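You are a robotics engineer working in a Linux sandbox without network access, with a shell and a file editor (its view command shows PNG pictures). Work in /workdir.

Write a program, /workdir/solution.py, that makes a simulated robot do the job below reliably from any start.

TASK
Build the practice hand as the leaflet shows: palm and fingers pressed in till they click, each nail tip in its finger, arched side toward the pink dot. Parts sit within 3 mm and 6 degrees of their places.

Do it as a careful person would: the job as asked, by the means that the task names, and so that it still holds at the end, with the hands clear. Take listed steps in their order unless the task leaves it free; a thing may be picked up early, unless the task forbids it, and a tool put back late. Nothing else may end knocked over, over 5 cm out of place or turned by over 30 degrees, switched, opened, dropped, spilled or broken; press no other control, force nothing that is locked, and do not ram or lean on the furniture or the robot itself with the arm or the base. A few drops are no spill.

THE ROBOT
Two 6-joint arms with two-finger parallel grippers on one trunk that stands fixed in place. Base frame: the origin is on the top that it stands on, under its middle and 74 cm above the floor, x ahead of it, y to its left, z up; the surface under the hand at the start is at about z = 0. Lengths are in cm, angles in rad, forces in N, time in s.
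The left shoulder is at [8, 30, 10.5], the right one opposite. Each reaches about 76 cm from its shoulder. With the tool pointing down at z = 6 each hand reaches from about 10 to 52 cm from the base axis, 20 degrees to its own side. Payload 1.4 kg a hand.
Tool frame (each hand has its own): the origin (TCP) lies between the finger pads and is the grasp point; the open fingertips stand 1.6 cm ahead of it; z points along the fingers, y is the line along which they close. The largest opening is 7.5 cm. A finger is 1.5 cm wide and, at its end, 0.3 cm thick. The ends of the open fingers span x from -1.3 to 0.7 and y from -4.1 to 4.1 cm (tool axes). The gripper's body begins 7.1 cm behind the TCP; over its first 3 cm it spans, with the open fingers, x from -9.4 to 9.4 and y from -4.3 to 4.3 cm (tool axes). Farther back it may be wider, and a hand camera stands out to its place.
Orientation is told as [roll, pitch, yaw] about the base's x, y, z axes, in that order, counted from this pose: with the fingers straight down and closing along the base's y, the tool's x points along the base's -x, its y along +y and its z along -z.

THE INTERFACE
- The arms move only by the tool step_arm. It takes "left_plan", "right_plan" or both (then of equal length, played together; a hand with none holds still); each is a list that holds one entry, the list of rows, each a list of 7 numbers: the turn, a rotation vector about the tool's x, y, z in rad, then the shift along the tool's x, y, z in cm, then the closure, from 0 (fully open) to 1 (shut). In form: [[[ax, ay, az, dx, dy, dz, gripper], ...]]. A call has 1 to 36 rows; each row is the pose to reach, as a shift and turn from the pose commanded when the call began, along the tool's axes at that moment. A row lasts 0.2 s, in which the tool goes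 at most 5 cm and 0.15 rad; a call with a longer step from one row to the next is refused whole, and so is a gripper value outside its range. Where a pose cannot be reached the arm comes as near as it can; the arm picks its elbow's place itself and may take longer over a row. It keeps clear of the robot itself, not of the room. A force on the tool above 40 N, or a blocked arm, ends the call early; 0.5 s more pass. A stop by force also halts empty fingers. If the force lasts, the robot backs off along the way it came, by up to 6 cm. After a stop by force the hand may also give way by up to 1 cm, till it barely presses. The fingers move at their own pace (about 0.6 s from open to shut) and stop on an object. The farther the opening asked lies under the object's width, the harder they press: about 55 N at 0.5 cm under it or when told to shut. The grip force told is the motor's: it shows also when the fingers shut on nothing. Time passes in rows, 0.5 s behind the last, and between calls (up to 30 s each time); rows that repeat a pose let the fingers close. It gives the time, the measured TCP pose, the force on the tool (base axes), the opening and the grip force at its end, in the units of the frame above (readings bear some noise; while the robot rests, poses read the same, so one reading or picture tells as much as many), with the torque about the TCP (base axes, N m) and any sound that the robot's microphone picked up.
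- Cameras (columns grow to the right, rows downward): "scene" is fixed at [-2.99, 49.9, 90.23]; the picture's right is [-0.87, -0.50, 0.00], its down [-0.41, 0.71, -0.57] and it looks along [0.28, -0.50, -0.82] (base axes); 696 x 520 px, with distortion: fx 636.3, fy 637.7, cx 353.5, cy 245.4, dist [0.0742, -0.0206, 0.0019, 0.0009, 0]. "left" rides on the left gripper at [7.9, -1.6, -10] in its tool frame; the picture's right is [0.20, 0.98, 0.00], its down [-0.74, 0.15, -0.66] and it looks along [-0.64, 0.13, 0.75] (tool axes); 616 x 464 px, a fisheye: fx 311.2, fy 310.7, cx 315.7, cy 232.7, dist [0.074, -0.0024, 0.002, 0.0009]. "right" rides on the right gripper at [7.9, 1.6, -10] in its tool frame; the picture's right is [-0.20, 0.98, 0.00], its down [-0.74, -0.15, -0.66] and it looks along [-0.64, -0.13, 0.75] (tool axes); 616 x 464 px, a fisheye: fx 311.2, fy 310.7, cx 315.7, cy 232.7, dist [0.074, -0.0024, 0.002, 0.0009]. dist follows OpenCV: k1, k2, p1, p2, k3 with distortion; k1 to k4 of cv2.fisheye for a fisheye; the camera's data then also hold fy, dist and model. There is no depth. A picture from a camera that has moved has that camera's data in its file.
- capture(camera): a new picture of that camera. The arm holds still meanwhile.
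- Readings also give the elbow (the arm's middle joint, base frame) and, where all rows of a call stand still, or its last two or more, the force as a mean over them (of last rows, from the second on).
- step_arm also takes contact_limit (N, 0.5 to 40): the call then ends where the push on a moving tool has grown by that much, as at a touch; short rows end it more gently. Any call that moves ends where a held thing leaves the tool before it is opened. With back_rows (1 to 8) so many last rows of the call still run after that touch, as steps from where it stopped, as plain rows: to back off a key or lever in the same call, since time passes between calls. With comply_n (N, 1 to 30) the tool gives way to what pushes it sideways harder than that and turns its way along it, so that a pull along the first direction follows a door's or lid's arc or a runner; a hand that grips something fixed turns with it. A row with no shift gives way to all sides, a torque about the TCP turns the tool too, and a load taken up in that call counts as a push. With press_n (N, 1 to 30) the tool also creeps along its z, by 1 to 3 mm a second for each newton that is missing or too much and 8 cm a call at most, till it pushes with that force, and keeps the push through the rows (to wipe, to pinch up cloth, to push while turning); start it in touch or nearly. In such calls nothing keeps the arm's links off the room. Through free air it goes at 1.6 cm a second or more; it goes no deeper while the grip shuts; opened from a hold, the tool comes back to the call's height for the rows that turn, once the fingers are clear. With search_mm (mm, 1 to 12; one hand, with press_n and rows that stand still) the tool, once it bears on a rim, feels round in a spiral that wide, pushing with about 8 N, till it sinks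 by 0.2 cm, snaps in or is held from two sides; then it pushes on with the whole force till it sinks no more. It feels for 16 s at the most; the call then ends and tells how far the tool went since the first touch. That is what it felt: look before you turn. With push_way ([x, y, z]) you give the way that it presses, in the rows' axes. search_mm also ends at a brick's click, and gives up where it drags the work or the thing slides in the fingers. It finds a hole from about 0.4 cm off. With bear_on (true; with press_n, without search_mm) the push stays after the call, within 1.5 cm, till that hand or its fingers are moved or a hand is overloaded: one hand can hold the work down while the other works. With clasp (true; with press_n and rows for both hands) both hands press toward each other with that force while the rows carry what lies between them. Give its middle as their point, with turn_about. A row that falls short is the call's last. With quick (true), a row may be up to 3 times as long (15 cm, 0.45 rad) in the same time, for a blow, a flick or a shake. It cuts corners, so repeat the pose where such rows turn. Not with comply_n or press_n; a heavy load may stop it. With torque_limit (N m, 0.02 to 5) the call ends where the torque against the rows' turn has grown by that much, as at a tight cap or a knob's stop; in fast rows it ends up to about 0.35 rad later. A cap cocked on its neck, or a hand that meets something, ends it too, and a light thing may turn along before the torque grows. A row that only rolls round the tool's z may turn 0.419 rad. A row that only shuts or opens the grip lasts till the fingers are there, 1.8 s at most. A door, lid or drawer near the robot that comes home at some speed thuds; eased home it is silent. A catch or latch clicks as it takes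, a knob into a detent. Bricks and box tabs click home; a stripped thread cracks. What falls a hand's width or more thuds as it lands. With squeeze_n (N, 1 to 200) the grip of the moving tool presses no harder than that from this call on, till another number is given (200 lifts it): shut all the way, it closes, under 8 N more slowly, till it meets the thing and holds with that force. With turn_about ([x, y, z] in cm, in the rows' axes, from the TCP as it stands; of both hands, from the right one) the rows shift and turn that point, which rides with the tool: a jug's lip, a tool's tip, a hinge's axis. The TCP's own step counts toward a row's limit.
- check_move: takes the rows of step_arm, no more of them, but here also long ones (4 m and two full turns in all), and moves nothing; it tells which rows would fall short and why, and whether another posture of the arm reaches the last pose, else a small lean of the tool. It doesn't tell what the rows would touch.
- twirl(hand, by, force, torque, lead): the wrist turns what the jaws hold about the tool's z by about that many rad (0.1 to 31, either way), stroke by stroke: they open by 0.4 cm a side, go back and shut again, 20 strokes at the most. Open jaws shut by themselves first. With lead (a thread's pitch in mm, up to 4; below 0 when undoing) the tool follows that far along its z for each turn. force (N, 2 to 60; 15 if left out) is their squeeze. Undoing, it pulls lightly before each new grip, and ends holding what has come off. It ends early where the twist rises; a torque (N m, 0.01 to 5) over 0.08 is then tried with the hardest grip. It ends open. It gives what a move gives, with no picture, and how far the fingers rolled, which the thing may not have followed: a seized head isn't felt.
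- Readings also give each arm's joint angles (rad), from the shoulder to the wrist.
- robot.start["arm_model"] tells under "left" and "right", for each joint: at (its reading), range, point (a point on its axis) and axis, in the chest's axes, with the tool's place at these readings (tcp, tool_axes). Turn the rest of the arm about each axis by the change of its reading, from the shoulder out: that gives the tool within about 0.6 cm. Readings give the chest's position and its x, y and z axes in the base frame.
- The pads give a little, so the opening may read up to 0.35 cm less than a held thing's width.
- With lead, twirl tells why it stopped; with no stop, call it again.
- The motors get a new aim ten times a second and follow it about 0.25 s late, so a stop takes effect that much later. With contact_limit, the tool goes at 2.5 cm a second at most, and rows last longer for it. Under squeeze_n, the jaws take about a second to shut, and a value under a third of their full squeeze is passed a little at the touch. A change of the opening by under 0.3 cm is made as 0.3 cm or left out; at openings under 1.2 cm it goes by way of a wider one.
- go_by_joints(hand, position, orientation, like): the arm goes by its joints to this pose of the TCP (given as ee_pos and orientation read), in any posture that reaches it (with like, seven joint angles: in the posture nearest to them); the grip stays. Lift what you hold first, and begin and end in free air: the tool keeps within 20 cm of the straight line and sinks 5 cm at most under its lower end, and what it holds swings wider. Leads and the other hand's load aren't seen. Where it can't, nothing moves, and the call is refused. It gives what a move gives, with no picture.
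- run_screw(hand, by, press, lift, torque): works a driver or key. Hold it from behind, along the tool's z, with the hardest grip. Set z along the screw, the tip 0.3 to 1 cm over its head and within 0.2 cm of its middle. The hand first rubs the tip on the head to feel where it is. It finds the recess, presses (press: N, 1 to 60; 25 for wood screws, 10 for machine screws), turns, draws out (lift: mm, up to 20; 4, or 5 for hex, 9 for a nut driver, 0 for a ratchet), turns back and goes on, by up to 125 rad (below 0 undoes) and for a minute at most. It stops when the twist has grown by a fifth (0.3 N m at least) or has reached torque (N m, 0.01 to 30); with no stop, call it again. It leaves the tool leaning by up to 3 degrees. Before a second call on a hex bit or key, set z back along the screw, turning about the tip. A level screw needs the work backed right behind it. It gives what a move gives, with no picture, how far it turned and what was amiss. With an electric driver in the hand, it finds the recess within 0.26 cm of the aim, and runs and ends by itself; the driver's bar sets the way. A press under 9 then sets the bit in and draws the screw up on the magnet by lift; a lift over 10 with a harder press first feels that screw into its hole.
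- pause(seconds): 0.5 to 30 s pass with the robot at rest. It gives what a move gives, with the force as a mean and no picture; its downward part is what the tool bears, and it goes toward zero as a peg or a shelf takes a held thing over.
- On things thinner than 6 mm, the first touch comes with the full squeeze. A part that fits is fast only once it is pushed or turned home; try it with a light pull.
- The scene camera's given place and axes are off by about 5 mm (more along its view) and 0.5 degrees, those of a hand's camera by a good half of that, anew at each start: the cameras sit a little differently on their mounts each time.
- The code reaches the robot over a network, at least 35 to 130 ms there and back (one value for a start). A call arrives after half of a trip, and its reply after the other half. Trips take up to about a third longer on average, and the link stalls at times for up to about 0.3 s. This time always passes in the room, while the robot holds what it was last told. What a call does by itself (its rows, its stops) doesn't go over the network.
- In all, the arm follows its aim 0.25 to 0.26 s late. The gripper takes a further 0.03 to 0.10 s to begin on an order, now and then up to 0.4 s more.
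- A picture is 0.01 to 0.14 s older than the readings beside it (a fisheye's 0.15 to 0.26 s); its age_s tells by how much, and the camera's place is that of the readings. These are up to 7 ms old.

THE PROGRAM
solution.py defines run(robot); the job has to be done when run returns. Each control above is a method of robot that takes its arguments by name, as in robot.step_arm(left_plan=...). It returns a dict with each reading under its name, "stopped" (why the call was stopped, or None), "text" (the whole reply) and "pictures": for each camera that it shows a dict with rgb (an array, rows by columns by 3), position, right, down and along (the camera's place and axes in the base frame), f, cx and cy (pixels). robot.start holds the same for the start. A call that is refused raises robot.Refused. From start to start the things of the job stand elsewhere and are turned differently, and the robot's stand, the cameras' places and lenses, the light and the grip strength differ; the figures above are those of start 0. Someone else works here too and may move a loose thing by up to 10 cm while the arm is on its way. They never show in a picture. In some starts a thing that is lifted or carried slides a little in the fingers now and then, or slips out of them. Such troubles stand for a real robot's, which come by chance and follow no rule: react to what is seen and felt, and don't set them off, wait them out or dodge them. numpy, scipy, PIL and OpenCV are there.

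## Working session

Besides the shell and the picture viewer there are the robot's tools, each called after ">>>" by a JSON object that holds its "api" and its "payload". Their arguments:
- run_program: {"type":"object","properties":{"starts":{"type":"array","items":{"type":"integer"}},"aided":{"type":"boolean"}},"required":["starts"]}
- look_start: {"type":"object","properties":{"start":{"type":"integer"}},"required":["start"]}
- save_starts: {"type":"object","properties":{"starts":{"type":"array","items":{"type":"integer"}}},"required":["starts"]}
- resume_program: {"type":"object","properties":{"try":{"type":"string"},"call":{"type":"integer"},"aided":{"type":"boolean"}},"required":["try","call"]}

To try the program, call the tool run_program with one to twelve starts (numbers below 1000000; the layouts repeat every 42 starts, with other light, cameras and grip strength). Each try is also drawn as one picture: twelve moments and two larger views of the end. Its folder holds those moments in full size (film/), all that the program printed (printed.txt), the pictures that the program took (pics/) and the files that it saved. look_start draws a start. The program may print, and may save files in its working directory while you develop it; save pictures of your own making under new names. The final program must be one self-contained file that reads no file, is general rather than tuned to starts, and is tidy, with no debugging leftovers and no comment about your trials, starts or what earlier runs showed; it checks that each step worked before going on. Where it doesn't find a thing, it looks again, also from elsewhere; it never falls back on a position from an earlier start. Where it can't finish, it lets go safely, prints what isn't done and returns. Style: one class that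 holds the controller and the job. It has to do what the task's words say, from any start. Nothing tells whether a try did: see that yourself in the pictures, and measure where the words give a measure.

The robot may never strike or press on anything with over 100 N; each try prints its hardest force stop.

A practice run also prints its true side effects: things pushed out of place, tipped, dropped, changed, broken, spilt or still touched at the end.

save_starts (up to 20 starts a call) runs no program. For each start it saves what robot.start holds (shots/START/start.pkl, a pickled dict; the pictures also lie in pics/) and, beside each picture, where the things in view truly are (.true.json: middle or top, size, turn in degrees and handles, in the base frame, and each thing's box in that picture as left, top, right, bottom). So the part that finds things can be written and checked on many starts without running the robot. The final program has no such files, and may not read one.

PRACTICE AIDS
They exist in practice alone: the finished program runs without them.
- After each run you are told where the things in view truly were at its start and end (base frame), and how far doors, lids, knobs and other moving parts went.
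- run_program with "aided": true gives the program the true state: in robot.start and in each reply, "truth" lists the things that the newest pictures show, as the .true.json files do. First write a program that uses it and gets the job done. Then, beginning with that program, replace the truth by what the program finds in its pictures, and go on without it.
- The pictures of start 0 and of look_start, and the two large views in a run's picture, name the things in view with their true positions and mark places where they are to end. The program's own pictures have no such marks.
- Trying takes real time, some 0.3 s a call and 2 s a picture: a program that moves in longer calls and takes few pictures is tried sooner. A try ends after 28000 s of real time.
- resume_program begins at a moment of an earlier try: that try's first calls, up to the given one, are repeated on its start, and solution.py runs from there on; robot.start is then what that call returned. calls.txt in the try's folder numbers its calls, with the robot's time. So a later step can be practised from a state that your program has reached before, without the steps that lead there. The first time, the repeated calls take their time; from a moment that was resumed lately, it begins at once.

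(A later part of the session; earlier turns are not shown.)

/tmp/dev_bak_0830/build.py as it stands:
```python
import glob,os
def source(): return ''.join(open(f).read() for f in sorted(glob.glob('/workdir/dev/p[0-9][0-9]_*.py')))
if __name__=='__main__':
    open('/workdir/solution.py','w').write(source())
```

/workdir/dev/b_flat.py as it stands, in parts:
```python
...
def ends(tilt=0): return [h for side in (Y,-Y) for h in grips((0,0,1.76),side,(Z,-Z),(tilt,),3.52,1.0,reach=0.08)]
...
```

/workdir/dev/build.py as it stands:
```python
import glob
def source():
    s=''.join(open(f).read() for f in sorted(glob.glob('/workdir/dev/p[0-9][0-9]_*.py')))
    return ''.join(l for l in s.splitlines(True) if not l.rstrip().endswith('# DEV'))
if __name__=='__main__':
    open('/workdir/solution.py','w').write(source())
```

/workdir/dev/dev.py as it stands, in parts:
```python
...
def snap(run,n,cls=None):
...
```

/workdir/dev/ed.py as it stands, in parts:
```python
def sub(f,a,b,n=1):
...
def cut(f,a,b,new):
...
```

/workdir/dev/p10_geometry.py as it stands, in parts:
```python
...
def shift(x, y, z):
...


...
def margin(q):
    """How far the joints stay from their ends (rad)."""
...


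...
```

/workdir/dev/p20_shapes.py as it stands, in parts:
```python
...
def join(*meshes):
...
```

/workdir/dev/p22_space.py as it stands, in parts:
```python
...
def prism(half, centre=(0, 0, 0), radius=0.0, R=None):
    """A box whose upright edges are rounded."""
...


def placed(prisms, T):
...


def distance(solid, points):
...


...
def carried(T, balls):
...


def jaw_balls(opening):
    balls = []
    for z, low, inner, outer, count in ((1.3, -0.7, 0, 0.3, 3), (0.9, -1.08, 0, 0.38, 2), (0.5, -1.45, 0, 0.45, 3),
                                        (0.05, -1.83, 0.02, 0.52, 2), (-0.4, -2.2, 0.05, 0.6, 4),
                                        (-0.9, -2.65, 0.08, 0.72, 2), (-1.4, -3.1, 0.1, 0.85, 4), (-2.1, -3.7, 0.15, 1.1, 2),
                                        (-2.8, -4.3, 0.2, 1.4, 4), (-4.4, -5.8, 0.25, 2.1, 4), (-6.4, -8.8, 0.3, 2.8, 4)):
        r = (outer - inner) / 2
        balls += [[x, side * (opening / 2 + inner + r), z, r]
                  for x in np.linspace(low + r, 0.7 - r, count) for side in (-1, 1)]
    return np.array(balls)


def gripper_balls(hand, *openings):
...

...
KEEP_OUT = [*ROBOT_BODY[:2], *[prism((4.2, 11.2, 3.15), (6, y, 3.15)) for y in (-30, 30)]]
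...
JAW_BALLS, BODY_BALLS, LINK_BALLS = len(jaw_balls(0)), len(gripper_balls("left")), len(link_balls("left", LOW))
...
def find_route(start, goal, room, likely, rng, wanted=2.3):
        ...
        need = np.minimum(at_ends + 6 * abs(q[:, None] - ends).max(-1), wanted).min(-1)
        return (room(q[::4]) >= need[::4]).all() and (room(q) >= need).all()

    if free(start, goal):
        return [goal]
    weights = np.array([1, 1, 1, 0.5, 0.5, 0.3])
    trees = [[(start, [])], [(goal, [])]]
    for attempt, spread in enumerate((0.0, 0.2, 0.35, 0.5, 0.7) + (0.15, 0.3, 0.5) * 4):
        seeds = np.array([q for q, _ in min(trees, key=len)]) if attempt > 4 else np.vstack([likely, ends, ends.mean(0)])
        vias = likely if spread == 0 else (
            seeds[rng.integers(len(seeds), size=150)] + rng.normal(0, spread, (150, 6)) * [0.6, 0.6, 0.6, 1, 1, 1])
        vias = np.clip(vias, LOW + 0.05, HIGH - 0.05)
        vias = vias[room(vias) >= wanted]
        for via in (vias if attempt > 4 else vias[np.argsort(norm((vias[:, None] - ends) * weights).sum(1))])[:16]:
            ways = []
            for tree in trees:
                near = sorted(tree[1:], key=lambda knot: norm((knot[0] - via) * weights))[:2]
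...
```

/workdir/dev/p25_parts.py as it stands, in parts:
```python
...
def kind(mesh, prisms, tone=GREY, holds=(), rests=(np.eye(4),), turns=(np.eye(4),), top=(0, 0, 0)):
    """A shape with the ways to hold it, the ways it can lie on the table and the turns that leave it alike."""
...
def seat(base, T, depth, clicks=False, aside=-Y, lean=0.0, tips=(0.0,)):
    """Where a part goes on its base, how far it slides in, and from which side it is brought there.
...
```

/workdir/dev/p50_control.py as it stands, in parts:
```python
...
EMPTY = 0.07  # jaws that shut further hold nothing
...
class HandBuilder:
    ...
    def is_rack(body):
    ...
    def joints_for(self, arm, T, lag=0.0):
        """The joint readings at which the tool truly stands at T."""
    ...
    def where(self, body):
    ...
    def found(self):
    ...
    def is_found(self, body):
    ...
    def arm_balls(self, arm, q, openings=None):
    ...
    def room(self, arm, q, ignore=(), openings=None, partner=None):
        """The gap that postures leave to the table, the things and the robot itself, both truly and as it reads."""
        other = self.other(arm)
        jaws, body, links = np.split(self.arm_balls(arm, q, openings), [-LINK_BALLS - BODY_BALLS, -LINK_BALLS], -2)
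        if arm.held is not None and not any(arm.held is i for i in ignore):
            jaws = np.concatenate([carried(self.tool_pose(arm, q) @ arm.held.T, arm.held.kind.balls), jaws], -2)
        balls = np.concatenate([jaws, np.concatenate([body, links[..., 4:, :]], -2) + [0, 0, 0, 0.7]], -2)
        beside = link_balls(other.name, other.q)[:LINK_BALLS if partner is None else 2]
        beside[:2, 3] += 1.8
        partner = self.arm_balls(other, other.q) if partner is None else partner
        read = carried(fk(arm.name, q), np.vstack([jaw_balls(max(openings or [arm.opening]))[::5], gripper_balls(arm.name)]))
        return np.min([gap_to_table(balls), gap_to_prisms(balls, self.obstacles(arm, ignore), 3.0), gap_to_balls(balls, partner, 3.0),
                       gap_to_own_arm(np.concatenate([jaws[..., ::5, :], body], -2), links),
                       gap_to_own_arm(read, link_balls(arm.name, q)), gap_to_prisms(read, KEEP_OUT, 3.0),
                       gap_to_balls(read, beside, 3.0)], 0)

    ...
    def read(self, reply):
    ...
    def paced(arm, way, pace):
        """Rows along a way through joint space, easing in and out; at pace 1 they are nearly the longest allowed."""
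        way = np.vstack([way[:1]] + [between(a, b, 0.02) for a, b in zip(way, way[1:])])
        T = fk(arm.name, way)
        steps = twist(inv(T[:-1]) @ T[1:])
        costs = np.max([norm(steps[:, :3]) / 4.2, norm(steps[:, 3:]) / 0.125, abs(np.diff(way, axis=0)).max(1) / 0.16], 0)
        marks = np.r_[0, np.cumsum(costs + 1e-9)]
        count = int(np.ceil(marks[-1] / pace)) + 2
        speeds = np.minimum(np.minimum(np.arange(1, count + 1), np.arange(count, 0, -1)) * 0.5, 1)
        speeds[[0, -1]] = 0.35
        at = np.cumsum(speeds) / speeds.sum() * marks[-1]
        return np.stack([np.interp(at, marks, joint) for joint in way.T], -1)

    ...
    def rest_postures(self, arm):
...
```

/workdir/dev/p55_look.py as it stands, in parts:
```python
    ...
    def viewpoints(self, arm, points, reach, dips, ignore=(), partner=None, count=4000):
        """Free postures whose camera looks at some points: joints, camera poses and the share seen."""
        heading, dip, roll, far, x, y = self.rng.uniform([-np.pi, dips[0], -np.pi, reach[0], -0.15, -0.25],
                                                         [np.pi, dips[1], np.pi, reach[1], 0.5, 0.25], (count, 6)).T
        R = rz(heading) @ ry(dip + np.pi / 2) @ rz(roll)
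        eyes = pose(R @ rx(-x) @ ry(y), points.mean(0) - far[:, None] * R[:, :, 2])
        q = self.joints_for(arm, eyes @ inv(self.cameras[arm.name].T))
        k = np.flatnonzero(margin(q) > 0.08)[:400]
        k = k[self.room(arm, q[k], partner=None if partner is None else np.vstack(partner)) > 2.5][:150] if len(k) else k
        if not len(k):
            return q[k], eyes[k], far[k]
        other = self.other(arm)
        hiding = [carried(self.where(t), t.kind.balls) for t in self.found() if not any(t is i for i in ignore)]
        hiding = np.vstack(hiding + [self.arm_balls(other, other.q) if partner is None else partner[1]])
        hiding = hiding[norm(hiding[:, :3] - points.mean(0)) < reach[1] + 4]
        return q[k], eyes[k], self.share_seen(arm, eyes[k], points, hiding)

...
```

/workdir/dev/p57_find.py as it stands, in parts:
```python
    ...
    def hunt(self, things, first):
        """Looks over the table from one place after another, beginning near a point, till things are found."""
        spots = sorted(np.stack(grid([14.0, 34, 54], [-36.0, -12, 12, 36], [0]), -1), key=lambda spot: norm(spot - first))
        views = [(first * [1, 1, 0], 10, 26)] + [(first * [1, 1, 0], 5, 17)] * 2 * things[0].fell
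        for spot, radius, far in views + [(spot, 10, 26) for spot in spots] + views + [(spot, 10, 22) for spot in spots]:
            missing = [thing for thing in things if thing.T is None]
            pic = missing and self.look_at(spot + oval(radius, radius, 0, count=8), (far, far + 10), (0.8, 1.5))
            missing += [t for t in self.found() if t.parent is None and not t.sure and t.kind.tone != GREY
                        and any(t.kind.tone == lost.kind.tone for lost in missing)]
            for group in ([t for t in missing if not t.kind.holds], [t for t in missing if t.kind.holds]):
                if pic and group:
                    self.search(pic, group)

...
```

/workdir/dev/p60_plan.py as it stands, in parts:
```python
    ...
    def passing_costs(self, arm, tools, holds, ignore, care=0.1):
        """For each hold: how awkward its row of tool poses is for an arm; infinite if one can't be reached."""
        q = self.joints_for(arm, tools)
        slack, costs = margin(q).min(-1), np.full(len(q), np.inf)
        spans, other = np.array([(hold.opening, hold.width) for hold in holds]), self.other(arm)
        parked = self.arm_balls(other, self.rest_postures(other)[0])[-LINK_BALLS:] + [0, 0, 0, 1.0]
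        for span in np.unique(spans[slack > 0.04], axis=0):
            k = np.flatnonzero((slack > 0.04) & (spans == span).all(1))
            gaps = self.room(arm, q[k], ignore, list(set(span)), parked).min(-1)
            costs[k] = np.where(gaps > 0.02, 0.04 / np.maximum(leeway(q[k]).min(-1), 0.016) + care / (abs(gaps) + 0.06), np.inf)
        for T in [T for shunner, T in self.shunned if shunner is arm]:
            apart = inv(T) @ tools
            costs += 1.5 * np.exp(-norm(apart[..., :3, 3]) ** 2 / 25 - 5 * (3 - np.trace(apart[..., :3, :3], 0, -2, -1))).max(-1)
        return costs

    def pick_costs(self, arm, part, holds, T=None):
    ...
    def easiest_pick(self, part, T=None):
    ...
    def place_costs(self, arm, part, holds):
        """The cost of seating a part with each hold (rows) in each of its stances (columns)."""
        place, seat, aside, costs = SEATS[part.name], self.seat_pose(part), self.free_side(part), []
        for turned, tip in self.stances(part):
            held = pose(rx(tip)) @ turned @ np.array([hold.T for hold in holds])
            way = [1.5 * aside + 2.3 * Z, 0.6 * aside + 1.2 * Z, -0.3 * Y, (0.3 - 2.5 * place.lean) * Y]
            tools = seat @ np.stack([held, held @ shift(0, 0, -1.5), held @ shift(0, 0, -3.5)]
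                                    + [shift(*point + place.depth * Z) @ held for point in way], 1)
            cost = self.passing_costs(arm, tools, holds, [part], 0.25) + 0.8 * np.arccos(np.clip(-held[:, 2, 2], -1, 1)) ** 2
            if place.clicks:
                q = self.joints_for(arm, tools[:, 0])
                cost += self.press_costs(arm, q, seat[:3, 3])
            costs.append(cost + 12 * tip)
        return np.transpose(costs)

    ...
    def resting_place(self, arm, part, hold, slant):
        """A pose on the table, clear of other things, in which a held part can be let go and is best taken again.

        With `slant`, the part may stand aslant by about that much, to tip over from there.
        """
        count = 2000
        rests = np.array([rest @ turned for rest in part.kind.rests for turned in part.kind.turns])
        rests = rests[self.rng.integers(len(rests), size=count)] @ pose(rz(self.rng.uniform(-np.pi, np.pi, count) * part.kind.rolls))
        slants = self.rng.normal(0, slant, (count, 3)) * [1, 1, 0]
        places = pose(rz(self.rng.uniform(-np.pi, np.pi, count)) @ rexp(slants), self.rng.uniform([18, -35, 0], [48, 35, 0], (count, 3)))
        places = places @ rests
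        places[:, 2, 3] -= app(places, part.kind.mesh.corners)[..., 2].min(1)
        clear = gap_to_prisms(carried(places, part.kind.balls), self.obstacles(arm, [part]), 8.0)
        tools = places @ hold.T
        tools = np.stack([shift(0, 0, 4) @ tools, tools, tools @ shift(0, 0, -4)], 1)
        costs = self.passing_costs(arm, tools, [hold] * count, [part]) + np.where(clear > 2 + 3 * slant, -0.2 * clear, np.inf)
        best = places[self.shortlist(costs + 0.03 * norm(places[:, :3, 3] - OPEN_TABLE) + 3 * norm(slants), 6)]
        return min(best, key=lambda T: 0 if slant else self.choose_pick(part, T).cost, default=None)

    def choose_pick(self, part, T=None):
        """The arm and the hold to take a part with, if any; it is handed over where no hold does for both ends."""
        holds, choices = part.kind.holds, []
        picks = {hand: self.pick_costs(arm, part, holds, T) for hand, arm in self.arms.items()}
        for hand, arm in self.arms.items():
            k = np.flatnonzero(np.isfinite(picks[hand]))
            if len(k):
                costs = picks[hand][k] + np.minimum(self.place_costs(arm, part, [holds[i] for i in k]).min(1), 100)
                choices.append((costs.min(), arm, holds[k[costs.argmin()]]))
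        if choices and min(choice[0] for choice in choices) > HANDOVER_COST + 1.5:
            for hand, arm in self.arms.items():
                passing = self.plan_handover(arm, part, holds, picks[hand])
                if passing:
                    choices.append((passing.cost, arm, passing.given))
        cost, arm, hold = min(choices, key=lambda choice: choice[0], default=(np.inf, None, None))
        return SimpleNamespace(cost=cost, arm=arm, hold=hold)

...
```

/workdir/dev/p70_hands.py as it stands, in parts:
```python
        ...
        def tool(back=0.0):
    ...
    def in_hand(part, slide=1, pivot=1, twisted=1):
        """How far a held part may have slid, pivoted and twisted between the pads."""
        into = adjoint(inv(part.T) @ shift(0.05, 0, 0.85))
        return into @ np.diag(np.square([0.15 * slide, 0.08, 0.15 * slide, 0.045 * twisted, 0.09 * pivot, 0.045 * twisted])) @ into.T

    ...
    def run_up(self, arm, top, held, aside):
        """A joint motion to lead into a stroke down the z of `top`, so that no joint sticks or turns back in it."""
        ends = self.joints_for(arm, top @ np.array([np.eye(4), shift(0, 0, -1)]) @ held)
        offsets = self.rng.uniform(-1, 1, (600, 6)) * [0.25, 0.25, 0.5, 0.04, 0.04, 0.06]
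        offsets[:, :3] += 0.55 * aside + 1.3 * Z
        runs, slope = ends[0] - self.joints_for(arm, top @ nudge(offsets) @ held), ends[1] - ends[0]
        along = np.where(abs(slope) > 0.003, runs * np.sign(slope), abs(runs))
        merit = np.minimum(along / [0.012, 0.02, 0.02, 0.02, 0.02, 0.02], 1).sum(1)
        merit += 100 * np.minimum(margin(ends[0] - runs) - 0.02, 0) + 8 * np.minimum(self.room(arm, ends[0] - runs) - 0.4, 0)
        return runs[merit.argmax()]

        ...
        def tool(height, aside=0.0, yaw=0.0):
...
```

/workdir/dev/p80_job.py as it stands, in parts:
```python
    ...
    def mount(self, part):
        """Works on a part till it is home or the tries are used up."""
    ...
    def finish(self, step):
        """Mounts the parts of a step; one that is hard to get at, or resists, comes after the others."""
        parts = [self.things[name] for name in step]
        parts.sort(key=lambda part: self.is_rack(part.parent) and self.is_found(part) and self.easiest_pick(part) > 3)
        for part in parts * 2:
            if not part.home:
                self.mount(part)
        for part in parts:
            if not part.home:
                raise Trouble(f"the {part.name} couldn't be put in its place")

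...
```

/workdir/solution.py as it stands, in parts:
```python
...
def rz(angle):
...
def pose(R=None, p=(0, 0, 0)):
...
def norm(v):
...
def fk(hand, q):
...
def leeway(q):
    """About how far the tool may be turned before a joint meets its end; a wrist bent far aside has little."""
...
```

```bash
cd /workdir/dev; cat > q38.py <<'E'
from dev import *
for N,names in ((171,['purple nail','blue nail']),(228,['blue nail'])):
    s,pics,args=snap('052_start458',N)
    s.shunned=[]
    for name in names:
        p=s.things[name]; H=p.kind.holds
        face=[h for h in H if h.width==0.32 and h.point[2]==3.0]
        print(N,name,np.round(s.where(p)[:3,3],1))
        for hand,a in s.arms.items():
            c=s.pick_costs(a,p,face)
            tools=s.where(p)@np.array([h.T for h in face])
            tools=np.stack([tools@shift(0,0,-4),tools@shift(0,0,-1.5),tools,shift(0,0,2.5)@tools],1)
            q=s.joints_for(a,tools); m=margin(q).min(1)
            other=s.other(a); parked=s.arm_balls(other,s.rest_postures(other)[0])[-LINK_BALLS:]+[0,0,0,1.0]
            g=s.room(a,q,[p],[1.62,0.32],parked).min(1)
            k=np.argsort(-np.minimum(m*5,g))[:4]
            print('  ',hand,'best %.1f'%c.min(),[(round(np.degrees(np.arctan2(face[i].T[0,2],-face[i].T[2,2]))),face[i].cost,round(m[i],2),round(g[i],2)) for i in k])
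        t0=time.time(); ch=s.choose_pick(p); print('   choice',ch.cost,ch.arm.name,ch.hold.width,time.time()-t0)
E
timeout 200 python q38.py; sed -n 100,112p p22_space.py
```

```text
171 purple nail [ 12.7 -22.9   0.4]
   left best inf [(60, 0, np.float64(0.99), np.float64(-1.74)), (55, 0, np.float64(1.08), np.float64(-1.85)), (50, 0, np.float64(1.07), np.float64(-1.99)), (45, 0, np.float64(0.99), np.float64(-2.32))]
   right best inf [(50, 3.5, np.float64(-0.01), np.float64(-0.14)), (45, 3.5, np.float64(0.03), np.float64(-0.14)), (40, 3.5, np.float64(0.06), np.float64(-0.14)), (35, 3.5, np.float64(0.08), np.float64(-0.14))]
   choice 23.83500184686943 right 1.0 2.074824333190918
171 blue nail [ 12.9 -19.6   0.4]
   left best 0.2 [(45, 0, np.float64(1.09), np.float64(0.44)), (50, 0, np.float64(1.08), np.float64(0.43)), (55, 0, np.float64(0.96), np.float64(0.41)), (40, 0, np.float64(1.04), np.float64(0.21))]
   right best 3.9 [(25, 3.5, np.float64(0.13), np.float64(0.97)), (30, 3.5, np.float64(0.09), np.float64(1.1)), (20, 3.5, np.float64(0.16), np.float64(0.34)), (35, 3.5, np.float64(0.05), np.float64(1.22))]
   choice 9.160740538229724 left 0.32 3.6607658863067627
228 blue nail [ 11.5 -19.3   0.4]
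   left best inf [(55, 0, np.float64(0.93), np.float64(-0.27)), (60, 0, np.float64(0.82), np.float64(-0.31)), (50, 0, np.float64(1.05), np.float64(-0.41)), (45, 0, np.float64(1.05), np.float64(-0.57))]
   right best inf [(40, 3.5, np.float64(0.01), np.float64(-0.04)), (35, 3.5, np.float64(0.05), np.float64(-0.04)), (30, 3.5, np.float64(0.09), np.float64(-0.09)), (45, 3.5, np.float64(-0.03), np.float64(-0.04))]
   choice 20.084863010036234 right 1.0 2.18096661567688
    return (balls[..., 2] - balls[..., 3]).min(-1)


ROBOT_BODY = [prism((5.3, 5.3, 4.5), (0, 0, 4.5), 5.3), prism((2.8, 2.8, 50), (-15, 0, 53), 2.8, ry(-0.31)),
              *[prism((4.2, 10.5, 0.9), (6, y, 0.9)) for y in (-30, 30)],
              *[prism((4.5, 4.5, 4), (6, y, 4), 4) for y in (-30, 30)]]
KEEP_OUT = [*ROBOT_BODY[:2], *[prism((4.2, 11.2, 3.15), (6, y, 3.15)) for y in (-30, 30)]]
FIXTURES = [*KEEP_OUT, prism((100, 10, 100), (40, -63, 50)), prism((10, 100, 100), (88, 0, 50))]  # and the work's bounds
# Where things and walls may stand; the arms keep out of there till they have seen better.
LOW_THINGS, LEAFLET_ZONE = prism((30, 60, 5), (46, 0, 5)), prism((20, 60, 15), (66, 0, 6), 0, ry(0.47))
CORNER_WALLS = [prism((10, 100, 100), rz(yaw) @ [74, 0, 50], 0, rz(yaw)) for yaw in (-np.pi / 4, np.pi / 4)]
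BACK_WALL = prism((100, 10, 100), (0, 52, 50))  # as seen from the stand
OPEN_TABLE = np.array([33.0, 0, 0])
```

```bash
cd /workdir/dev; cat > wrap.py <<'E'
"wraps lines over 120 columns at a comma or operator inside brackets"
import glob,ast,tokenize,io
def breaks(src):
    out={}; stack=[]
    toks=list(tokenize.generate_tokens(io.StringIO(src).readline))
    for t,nx in zip(toks,toks[1:]):
        if t.type==tokenize.OP and t.string in '([{' and t.string: stack.append(t.end[1])
        elif t.type==tokenize.OP and t.string in ')]}' and t.string: stack.pop()
        if stack and nx.start[0]==t.end[0] and nx.start[1]>t.end[1] and nx.type not in (tokenize.NL,tokenize.COMMENT):
            kind=0 if nx.string in ('for','if','or','and') else 0.2 if t.string==',' else 0.5 if nx.string in ('+','-') else None
            if kind is not None: out.setdefault(t.end[0],[]).append((len(stack)+kind,t.end[1],nx.start[1],stack[-1]))
    return out
for f in sorted(glob.glob('p[0-9][0-9]_*.py')):
    src=open(f).read(); pre='class A:\n' if f>'p51' else ''
    if f.startswith('p80'): pass
    before=ast.dump(ast.parse(pre+src))
    while True:
        lines=(pre+src).split('\n'); B=breaks(pre+src); done=True
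        for n,l in enumerate(lines,1):
            if len(l)>120 and not l.endswith('# DEV'):
                c=[b for b in B.get(n,[]) if b[1]<=120 and b[3]+len(l)-b[2]<=120 and b[3]<=64 and b[1]>45]
                if c:
                    d,e,s,col=min(c,key=lambda b:(b[0],-b[1]))
                    lines[n-1]=l[:e]+'\n'+' '*col+l[s:]; done=False; break
        src='\n'.join(lines)[len(pre):]
        if done: break
    assert before==ast.dump(ast.parse(pre+src)),f
    open(f,'w').write(src)
E
mkdir -p old052; cp p[0-9][0-9]_*.py old052/; python wrap.py; for f in p[0-9][0-9]_*.py; do awk -v f=$f 'length>120 && !/# DEV$/ {print f":"NR":"$0}' $f; done; for f in p[0-9][0-9]_*.py; do diff old052/$f $f | grep '^>' ; done
```

```text
p25_parts.py:34:    """Ways to bring shut jaws just over the origin of `face`, with a level edge of theirs that runs about along its y."""
p55_look.py:107:            start[body.slot] += self.rng.multivariate_normal(np.zeros(6), (told or best.story).doubt) * (told.scatter if told else 0.2)
p55_look.py:158:        """Weighs up, look by look, which way round a nail is that has lain loose; its arch shows from an end or in its seat."""
p60_plan.py:87:        rests = rests[self.rng.integers(len(rests), size=count)] @ pose(rz(self.rng.uniform(-np.pi, np.pi, count) * part.kind.rolls))
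p60_plan.py:209:            slide = (size ** 2 * step + lever * (lever * step).sum(1)[:, None]) / (size ** 2 + norm(lever)[:, None] ** 2)
p70_hands.py:36:                if norm(miss) < near and abs(miss @ tool()[2, :3]) < 0.7 * near or norm(miss) > 3 or blocked and norm(miss[:2]) < 0.3:
p70_hands.py:375:        """Presses with shut jaws on the top of a part that stands in its seat, or on the front of a nail that is down."""
>                                         (-0.9, -2.65, 0.08, 0.72, 2), (-1.4, -3.1, 0.1, 0.85, 4),
>                                         (-2.1, -3.7, 0.15, 1.1, 2),
>                                         (-2.8, -4.3, 0.2, 1.4, 4), (-4.4, -5.8, 0.25, 2.1, 4),
>                                         (-6.4, -8.8, 0.3, 2.8, 4)):
>     centres = ([upper + (elbow - upper) * t for t in (0, 0.2, 0.4, 0.6, 0.8, 1)]
>                + [fork - 3.2 * side, fork + 3.2 * side]
> FIXTURES = [*KEEP_OUT, prism((100, 10, 100), (40, -63, 50)),
>             prism((10, 100, 100), (88, 0, 50))]  # and the work's bounds
>         seeds = np.array([q for q, _ in min(trees,
>                                             key=len)]) if attempt > 4 else np.vstack([likely, ends, ends.mean(0)])
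>                 *[patch(rect(0.477, 0.374, z + 0.01, x), SKIN)
>                   for x, z in ((-6, 4.2), (-3.3, 8), (-1.1, 8), (1.1, 8), (3.3, 8))],
>         holds += grips((-4.364, 0, 4.79), inward, (across, -across), [tilt], 6.85, 1.0, 0.4, 0.7,
>                        1.2 * np.cos(np.radians(tilt)))
>     levels = ((0, 0.8), (0.017, 0.925), (0.22, 0.868), (0.44, 0.888), (0.555, 0.928), (0.68, 0.876), (0.85, 0.895),
>               (1, 0.875))
>     holds += grips((bow(1), 0, 1), bent @ Z, around @ bent.T, (-90, -75, -60, -45, 45, 60, 75, 90), 1.8, 1.5, 1.0,
>                    cost=0.8)
>     rings = [np.vstack([np.c_[half * u, arch * u * u - 0.16, z + 0 * u],
>                         np.c_[half * u, arch * u * u - 0.14, z + 0 * u][::-1]])
>              for z, half, arch in ((0, 0.595, 0.3), (1.6, 0.585, 0.3), (2.3, 0.54, 0.3), (2.9, 0.465, 0.28),
>                                    (3.52, 0.36, 0.23))]
>         holds += grips((0, 0, 1.76), side * Y, (Z, -Z), (-12, 0, 12), 3.52, 1.0, reach=0.08, cost=1.0, squeeze=15,
>                        flat=True)
> RACKED = {**{name + " finger": ("finger rack", shift(x, 0, 1.8))
>              for name, x in (("index", -4.2), ("ring", 4.2), ("middle", 8.4))},
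>                                last=OPEN_TABLE, merit=0.0, ways=None, pointing=np.zeros(3), sure=False,
>                                may_have_rolled=False, fell=False,
>                 if self.is_rack(rack) and distance(placed(rack.kind.prisms, self.where(rack))[0],
>                                                    T[:3, 3] * [1, 1, 0]) < 7]
>         read = carried(fk(arm.name, q), np.vstack([jaw_balls(max(openings or [arm.opening]))[::5],
>                                                    gripper_balls(arm.name)]))
>         return np.min([gap_to_table(balls), gap_to_prisms(balls, self.obstacles(arm, ignore), 3.0),
>                        gap_to_balls(balls, partner, 3.0),
>             if part is not None and (arm.opening < EMPTY
>                                      or ("left the tool" in stopped and f"({arm.name} " in stopped)):
>         costs = np.max([norm(steps[:, :3]) / 4.2, norm(steps[:, 3:]) / 0.125, abs(np.diff(way, axis=0)).max(1) / 0.16],
>                        0)
>         k = k[self.room(arm, q[k], partner=None
>                         if partner is None else np.vstack(partner)) > 2.5][:150] if len(k) else k
>         stories = [story(0.03 * doubt, 0), story(doubt, 0.015), story(doubt, 0.03, 0.25), None,
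>                    story(doubt, 0.03, astray=0.008),
>         balls = [self.arm_balls(arm, arm.q)[:JAW_BALLS if arm.name == pic["name"] else None]
>                  for arm in self.arms.values()]
>             tried += [(score, shift(0, 0, level) @ T, False)
>                       for score, T in candidates(signs, thing.kind, eye - level * Z)]
>         pixels = project(pic, app(inv(self.where(self.cameras[pic["name"]])) @ poses,
>                                   oval(0.5, 0.9, 1.37, 0, -4.42, 8)))
>         maps = [self.flattened(pic, near, support)
>                 for support in [None] + self.supports() * any(t.fell for t in things)]
>             if last is not None and (near is None
>                                      or self.hidden(pic, app(last, thing.kind.balls[:, :3]), near)[1].mean() > 0.3):
>         spots = sorted(np.stack(grid([14.0, 34, 54], [-36.0, -12, 12, 36], [0]), -1),
>                        key=lambda spot: norm(spot - first))
>         for spot, radius, far in views + [(spot, 10, 26)
>                                           for spot in spots] + views + [(spot, 10, 22) for spot in spots]:
>         pic = self.look_at(app(thing.T, thing.kind.balls[:, :3]), (near, near + 8 + 3 * (attempt + by_its_end)),
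>                            (0.6, 1.4),
>         self.hunt([thing for thing in self.things.values() if thing.parent is None and thing.name != "leaflet"],
>                   stand.T[:3, 3])
>             costs[k] = np.where(gaps > 0.02, 0.04 / np.maximum(leeway(q[k]).min(-1), 0.016) + care / (abs(gaps) + 0.06),
>                                 np.inf)
>             costs += 1.5 * np.exp(-norm(apart[..., :3, 3]) ** 2 / 25
>                                   - 5 * (3 - np.trace(apart[..., :3, :3], 0, -2, -1))).max(-1)
>             cost = self.passing_costs(arm, tools, holds, [part],
>                                       0.25) + 0.8 * np.arccos(np.clip(-held[:, 2, 2], -1, 1)) ** 2
>         tools = np.stack([tools @ shift(0, 0, -4), shift(*1.3 * face[:3, 2]) @ tools,
>                           shift(*-HOVER * face[:3, 2]) @ tools], 1)
>         places = pose(rz(self.rng.uniform(-np.pi, np.pi, count)) @ rexp(slants),
>                       self.rng.uniform([18, -35, 0], [48, 35, 0], (count, 3)))
>         costs = self.passing_costs(arm, tools, [hold] * count,
>                                    [part]) + np.where(clear > 2 + 3 * slant, -0.2 * clear, np.inf)
>             give, take = (self.joints_for(arm, places[:, None] @ hold.T @ back)
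>                           for arm, hold in ((giver, given), (taker, taken)))
>         a, b = self.arm_balls(giver, give[k, 0])[:, JAW_BALLS:,
>                                                  None], self.arm_balls(taker, take[k, 0])[:, None, -LINK_BALLS:]
>         c, d = self.arm_balls(taker, take[k, 0])[:, JAW_BALLS:,
>                                                  None], self.arm_balls(giver, give[k, 0])[:, None, -LINK_BALLS:]
>                        gap_to_prisms(np.c_[places[k, :3, 3], np.full(len(k), 8.0)][:, None],
>                                      self.obstacles(giver, [part]))], 0)
>                                              hold=holds[costs[hand].argmin()], stroke=stroke + 1.8 * unit(stroke),
>                                              after=poses[-1]))
>         return into @ np.diag(np.square([0.15 * slide, 0.08, 0.15 * slide, 0.045 * twisted, 0.09 * pivot,
>                                          0.045 * twisted])) @ into.T
>         merit += 100 * np.minimum(margin(ends[0] - runs) - 0.02,
>                                   0) + 8 * np.minimum(self.room(arm, ends[0] - runs) - 0.4, 0)
>         way = self.joints_for(arm, np.array([tool(place.depth + 2.3, 1.5), tool(place.depth), tool(0),
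>                                              tool(0) @ shift(0, 0, -4)]))
```

```bash
cd /workdir/dev; cat > e.py <<'E'
from ed import *
import re
def rs(f,a,b):
    "replace a (whitespace-insensitive) by b"
    p='/workdir/dev/'+f; s=open(p).read(); pat=r'\s+'.join(map(re.escape,a.split())); m=re.findall(pat,s); assert len(m)==1,(f,a,len(m))
    open(p,'w').write(re.sub(pat,lambda _:b,s))
cut('p80_job.py','''        parts = [self.things[name] for name in step]''','''        for part in parts:
            if not part.home:
                raise''','''        def awkward(part):
            return self.is_rack(part.parent) and self.is_found(part) and self.easiest_pick(part) > 3

        parts = [self.things[name] for name in step]
        for _ in range(2):
            waiting = [part for part in parts if not part.home]
            while waiting:
                self.mount(waiting.pop(next((k for k, part in enumerate(waiting) if not awkward(part)), 0)))
''')
rs('p25_parts.py','"""Ways to bring shut jaws just over the origin of `face`, with a level edge of theirs that runs about along its y."""','"""Ways to bring shut jaws just over the origin of `face`, with a level edge of theirs about along its y."""')
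rs('p55_look.py','start[body.slot] += self.rng.multivariate_normal(np.zeros(6), (told or best.story).doubt) * (told.scatter if told else 0.2)',
 'scatter = told.scatter if told else 0.2\n            start[body.slot] += scatter * self.rng.multivariate_normal(np.zeros(6), (told or best.story).doubt)')
rs('p55_look.py','"""Weighs up, look by look, which way round a nail is that has lain loose; its arch shows from an end or in its seat."""','"""Weighs up, look by look, which way round a loose nail is; its arch shows from an end or in its seat."""')
rs('p60_plan.py','rests = rests[self.rng.integers(len(rests), size=count)] @ pose(rz(self.rng.uniform(-np.pi, np.pi, count) * part.kind.rolls))',
 'rests = rests[self.rng.integers(len(rests), size=count)]\n        rests = rests @ pose(rz(self.rng.uniform(-np.pi, np.pi, count) * part.kind.rolls))')
rs('p60_plan.py','slide = (size ** 2 * step + lever * (lever * step).sum(1)[:, None]) / (size ** 2 + norm(lever)[:, None] ** 2)',
 'slide = size ** 2 * step + lever * (lever * step).sum(1)[:, None]\n            slide /= size ** 2 + norm(lever)[:, None] ** 2')
rs('p70_hands.py','if norm(miss) < near and abs(miss @ tool()[2, :3]) < 0.7 * near or norm(miss) > 3 or blocked and norm(miss[:2]) < 0.3:',
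 'there = norm(miss) < near and abs(miss @ tool()[2, :3]) < 0.7 * near\n                if there or norm(miss) > 3 or (blocked and norm(miss[:2]) < 0.3):')
rs('p70_hands.py','"""Presses with shut jaws on the top of a part that stands in its seat, or on the front of a nail that is down."""','"""Presses with shut jaws on the top of a part in its seat, or on the front of a nail that is down."""')
rs('p22_space.py','(-0.9, -2.65, 0.08, 0.72, 2), (-1.4, -3.1, 0.1, 0.85, 4), (-2.1, -3.7, 0.15, 1.1, 2), (-2.8, -4.3, 0.2, 1.4, 4), (-4.4, -5.8, 0.25, 2.1, 4), (-6.4, -8.8, 0.3, 2.8, 4)):',
 '(-0.9, -2.65, 0.08, 0.72, 2), (-1.4, -3.1, 0.1, 0.85, 4),\n'+' '*40+'(-2.1, -3.7, 0.15, 1.1, 2), (-2.8, -4.3, 0.2, 1.4, 4),\n'+' '*40+'(-4.4, -5.8, 0.25, 2.1, 4), (-6.4, -8.8, 0.3, 2.8, 4)):')
rs('p22_space.py',"FIXTURES = [*KEEP_OUT, prism((100, 10, 100), (40, -63, 50)), prism((10, 100, 100), (88, 0, 50))] # and the work's bounds",
 "WORK_BOUNDS = [prism((100, 10, 100), (40, -63, 50)), prism((10, 100, 100), (88, 0, 50))]\nFIXTURES = KEEP_OUT + WORK_BOUNDS")
rs('p22_space.py','seeds = np.array([q for q, _ in min(trees, key=len)]) if attempt > 4 else np.vstack([likely, ends, ends.mean(0)])',
 'seeds = np.vstack([q for q, _ in min(trees, key=len)] if attempt > 4 else [likely, ends, ends.mean(0)])')
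rs('p50_control.py','return [rack for rack in self.found() if self.is_rack(rack) and distance(placed(rack.kind.prisms, self.where(rack))[0], T[:3, 3] * [1, 1, 0]) < 7]',
 'spot = T[:3, 3] * [1, 1, 0]\n        return [rack for rack in self.found()\n                if self.is_rack(rack) and distance(placed(rack.kind.prisms, self.where(rack))[0], spot) < 7]')
rs('p50_control.py','read = carried(fk(arm.name, q), np.vstack([jaw_balls(max(openings or [arm.opening]))[::5], gripper_balls(arm.name)]))',
 'widest = max(openings or [arm.opening])\n        read = carried(fk(arm.name, q), np.vstack([jaw_balls(widest)[::5], gripper_balls(arm.name)]))')
rs('p50_control.py','part = arm.held if part is not None and (arm.opening < EMPTY or ("left the tool" in stopped and f"({arm.name} " in stopped)):',
 'part, felt = arm.held, "left the tool" in stopped and f"({arm.name} " in stopped\n            if part is not None and (felt or arm.opening < EMPTY):')
rs('p50_control.py','costs = np.max([norm(steps[:, :3]) / 4.2, norm(steps[:, 3:]) / 0.125, abs(np.diff(way, axis=0)).max(1) / 0.16], 0)',
 'swings = abs(np.diff(way, axis=0)).max(1)\n        costs = np.max([norm(steps[:, :3]) / 4.2, norm(steps[:, 3:]) / 0.125, swings / 0.16], 0)')
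rs('p55_look.py','k = k[self.room(arm, q[k], partner=None if partner is None else np.vstack(partner)) > 2.5][:150] if len(k) else k',
 'if len(k):\n            k = k[self.room(arm, q[k], partner=None if partner is None else np.vstack(partner)) > 2.5][:150]')
rs('p57_find.py','for spot, radius, far in views + [(spot, 10, 26) for spot in spots] + views + [(spot, 10, 22) for spot in spots]:',
 'high, low = ([(spot, 10, far) for spot in spots] for far in (26, 22))\n        for spot, radius, far in views + high + views + low:')
rs('p60_plan.py','costs[k] = np.where(gaps > 0.02, 0.04 / np.maximum(leeway(q[k]).min(-1), 0.016) + care / (abs(gaps) + 0.06), np.inf)',
 'cramped = 0.04 / np.maximum(leeway(q[k]).min(-1), 0.016)\n            costs[k] = np.where(gaps > 0.02, cramped + care / (abs(gaps) + 0.06), np.inf)')
rs('p60_plan.py','cost = self.passing_costs(arm, tools, holds, [part], 0.25) + 0.8 * np.arccos(np.clip(-held[:, 2, 2], -1, 1)) ** 2',
 'slant = np.arccos(np.clip(-held[:, 2, 2], -1, 1))\n            cost = self.passing_costs(arm, tools, holds, [part], 0.25) + 0.8 * slant ** 2')
rs('p60_plan.py','costs = self.passing_costs(arm, tools, [hold] * count, [part]) + np.where(clear > 2 + 3 * slant, -0.2 * clear, np.inf)',
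 'costs = self.passing_costs(arm, tools, [hold] * count, [part])\n        costs += np.where(clear > 2 + 3 * slant, -0.2 * clear, np.inf)')
rs('p60_plan.py','a, b = self.arm_balls(giver, give[k, 0])[:, JAW_BALLS:, None], self.arm_balls(taker, take[k, 0])[:, None, -LINK_BALLS:] c, d = self.arm_balls(taker, take[k, 0])[:, JAW_BALLS:, None], self.arm_balls(giver, give[k, 0])[:, None, -LINK_BALLS:]',
 'giving, taking = self.arm_balls(giver, give[k, 0]), self.arm_balls(taker, take[k, 0])\n        a, b = giving[:, JAW_BALLS:, None], taking[:, None, -LINK_BALLS:]\n        c, d = taking[:, JAW_BALLS:, None], giving[:, None, -LINK_BALLS:]')
rs('p70_hands.py','return into @ np.diag(np.square([0.15 * slide, 0.08, 0.15 * slide, 0.045 * twisted, 0.09 * pivot, 0.045 * twisted])) @ into.T',
 'doubt = [0.15 * slide, 0.08, 0.15 * slide, 0.045 * twisted, 0.09 * pivot, 0.045 * twisted]\n        return into @ np.diag(np.square(doubt)) @ into.T')
rs('p70_hands.py','merit += 100 * np.minimum(margin(ends[0] - runs) - 0.02, 0) + 8 * np.minimum(self.room(arm, ends[0] - runs) - 0.4, 0)',
 'merit += 100 * np.minimum(margin(ends[0] - runs) - 0.02, 0)\n        merit += 8 * np.minimum(self.room(arm, ends[0] - runs) - 0.4, 0)')
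# numerical failures count as troubles
rs('p80_job.py','''except Trouble as trouble: print(f"{part.name}: {trouble}") tries -= trouble.weight - 1''',
 '''except (Trouble, ValueError) as trouble:  # the second: a fit or a plan has degenerated
                print(f"{part.name}: {trouble}")
                tries -= getattr(trouble, "weight", 3) - 1''')
E
python e.py && python build.py && awk 'length>120' ../solution.py | wc -l; sed -n 132,142p p22_space.py; grep -n "high\b\|low\b" p57_find.py; sed -n 44,68p p80_job.py; grep -n "DEV\|print(" ../solution.py; grep -n "self.tip\|self.fit\b" ../solution.py; timeout 250 python blind.py 38 > /tmp/a.txt 2>&1 & timeout 250 python blind.py 5 > /tmp/b.txt 2>&1; wait; cat /tmp/a.txt /tmp/b.txt
```

```text
0
        q = between(a, b, 0.04)
        need = np.minimum(at_ends + 6 * abs(q[:, None] - ends).max(-1), wanted).min(-1)
        return (room(q[::4]) >= need[::4]).all() and (room(q) >= need).all()

    if free(start, goal):
        return [goal]
    weights = np.array([1, 1, 1, 0.5, 0.5, 0.3])
    trees = [[(start, [])], [(goal, [])]]
    for attempt, spread in enumerate((0.0, 0.2, 0.35, 0.5, 0.7) + (0.15, 0.3, 0.5) * 4):
        seeds = np.vstack([q for q, _ in min(trees, key=len)] if attempt > 4 else [likely, ends, ends.mean(0)])
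        vias = likely if spread == 0 else (
168:        high, low = ([(spot, 10, far) for spot in spots] for far in (26, 22))
169:        for spot, radius, far in views + high + views + low:
262:        self.follow({hand: np.vstack([self.line(arm, shift(-3, 0, 5) @ self.where(arm)), self.rest_postures(arm)[0]])
                    troubles, self.things["stand"].sure = [], False
                    for hand in ("left", "right", "left"):
                        self.retire(self.arms[hand])
                self.advance(part)
            except (Trouble, ValueError) as trouble:  # the second: a fit or a plan has degenerated
                print(f"{part.name}: {trouble}")
                tries -= getattr(trouble, "weight", 3) - 1
                troubles.append(str(trouble))
                self.shunned += [(arm, self.where(arm)) for arm in self.arms.values()]
        self.checkpoint(part.name)  # DEV
        if not part.home:
            self.stand_clear()

    def finish(self, step):
        """Mounts the parts of a step; one that is hard to get at, or resists, comes after the others."""
        def awkward(part):
            return self.is_rack(part.parent) and self.is_found(part) and self.easiest_pick(part) > 3

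        parts = [self.things[name] for name in step]
        for _ in range(2):
            waiting = [part for part in parts if not part.home]
            while waiting:
                self.mount(waiting.pop(next((k for k, part in enumerate(waiting) if not awkward(part)), 0)))
        for part in parts:
            if not part.home:
2560:                print(f"{part.name}: {trouble}")
2590:                    print(trouble)
2601:            print(trouble)
2604:        print("Not done: " + ", ".join(missing) if missing else "The hand is built.")
1005:        self.sounds, self.fit = [], None
1180:        self.fit, self.spread = fit, self.spread - fit.gained
1554:        fits = self.variants(self.fit.pics, rack, [np.eye(4), HALF_TURN], SLIGHT)
1562:        quality = self.quality(self.fit, part)
1565:            fits = self.variants(self.fit.pics, part, moves, [0.1, 0.08, 0.25, 0.08, 0.08, 0.08])
1572:        eyes = np.array([self.where(self.cameras[pic["name"]])[:3, 3] for pic in self.fit.pics])
1574:        fits = self.variants(self.fit.pics, part, NAIL_TURNS, [0.1, 0.1, 0.15, 0.03, 0.05, 0.1])
1595:        fits = self.variants(self.fit.pics, part, pose(rz(rolls)), [0.01, 0.01, 0.02, 0.005, 0.005, 0.25])
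1604:        items = [item for item in self.fit.items if item.body is body]
1605:        return sum(item.count for item in items) < 40 or self.quality(self.fit, body) > 0.3
1823:        return self.quality(self.fit, part) > 0.44
38 cu:r0.9,noeye wr:l0.6,noeye pa:S,H,r0.6 in:r0.4 mi:r0.8 ri:r1.0 th:H,l0.5 sh:H,H,r1.2 re:l0.9,tl0.7 pu:H,H,r1.0,tl0.9 ye:l1.1,tl0.9 te:l2.2,tr0.9 bl:H,H,l3.3,tr0.9 1552/74
5 cu:r0.9,noeye wr:r0.5 pa:S,H,r1.4 in:r0.4 mi:r1.4 ri:H,H,r1.7 th:H,l0.5 sh:H,H,r1.7 re:l1.3,tr0.6 pu:rE1.2,tr0.6 ye:l1.1,tr0.6 te:H,H,l2.2,tr0.6 bl:rE2.6,tr0.6 1543/58
```

```bash
cd /workdir/dev; python build.py; cp ../solution.py sol_v4.py; python -c "import ast;ast.parse(open('/workdir/solution.py').read())"; grep -c "import" ../solution.py
```

```text
6
```

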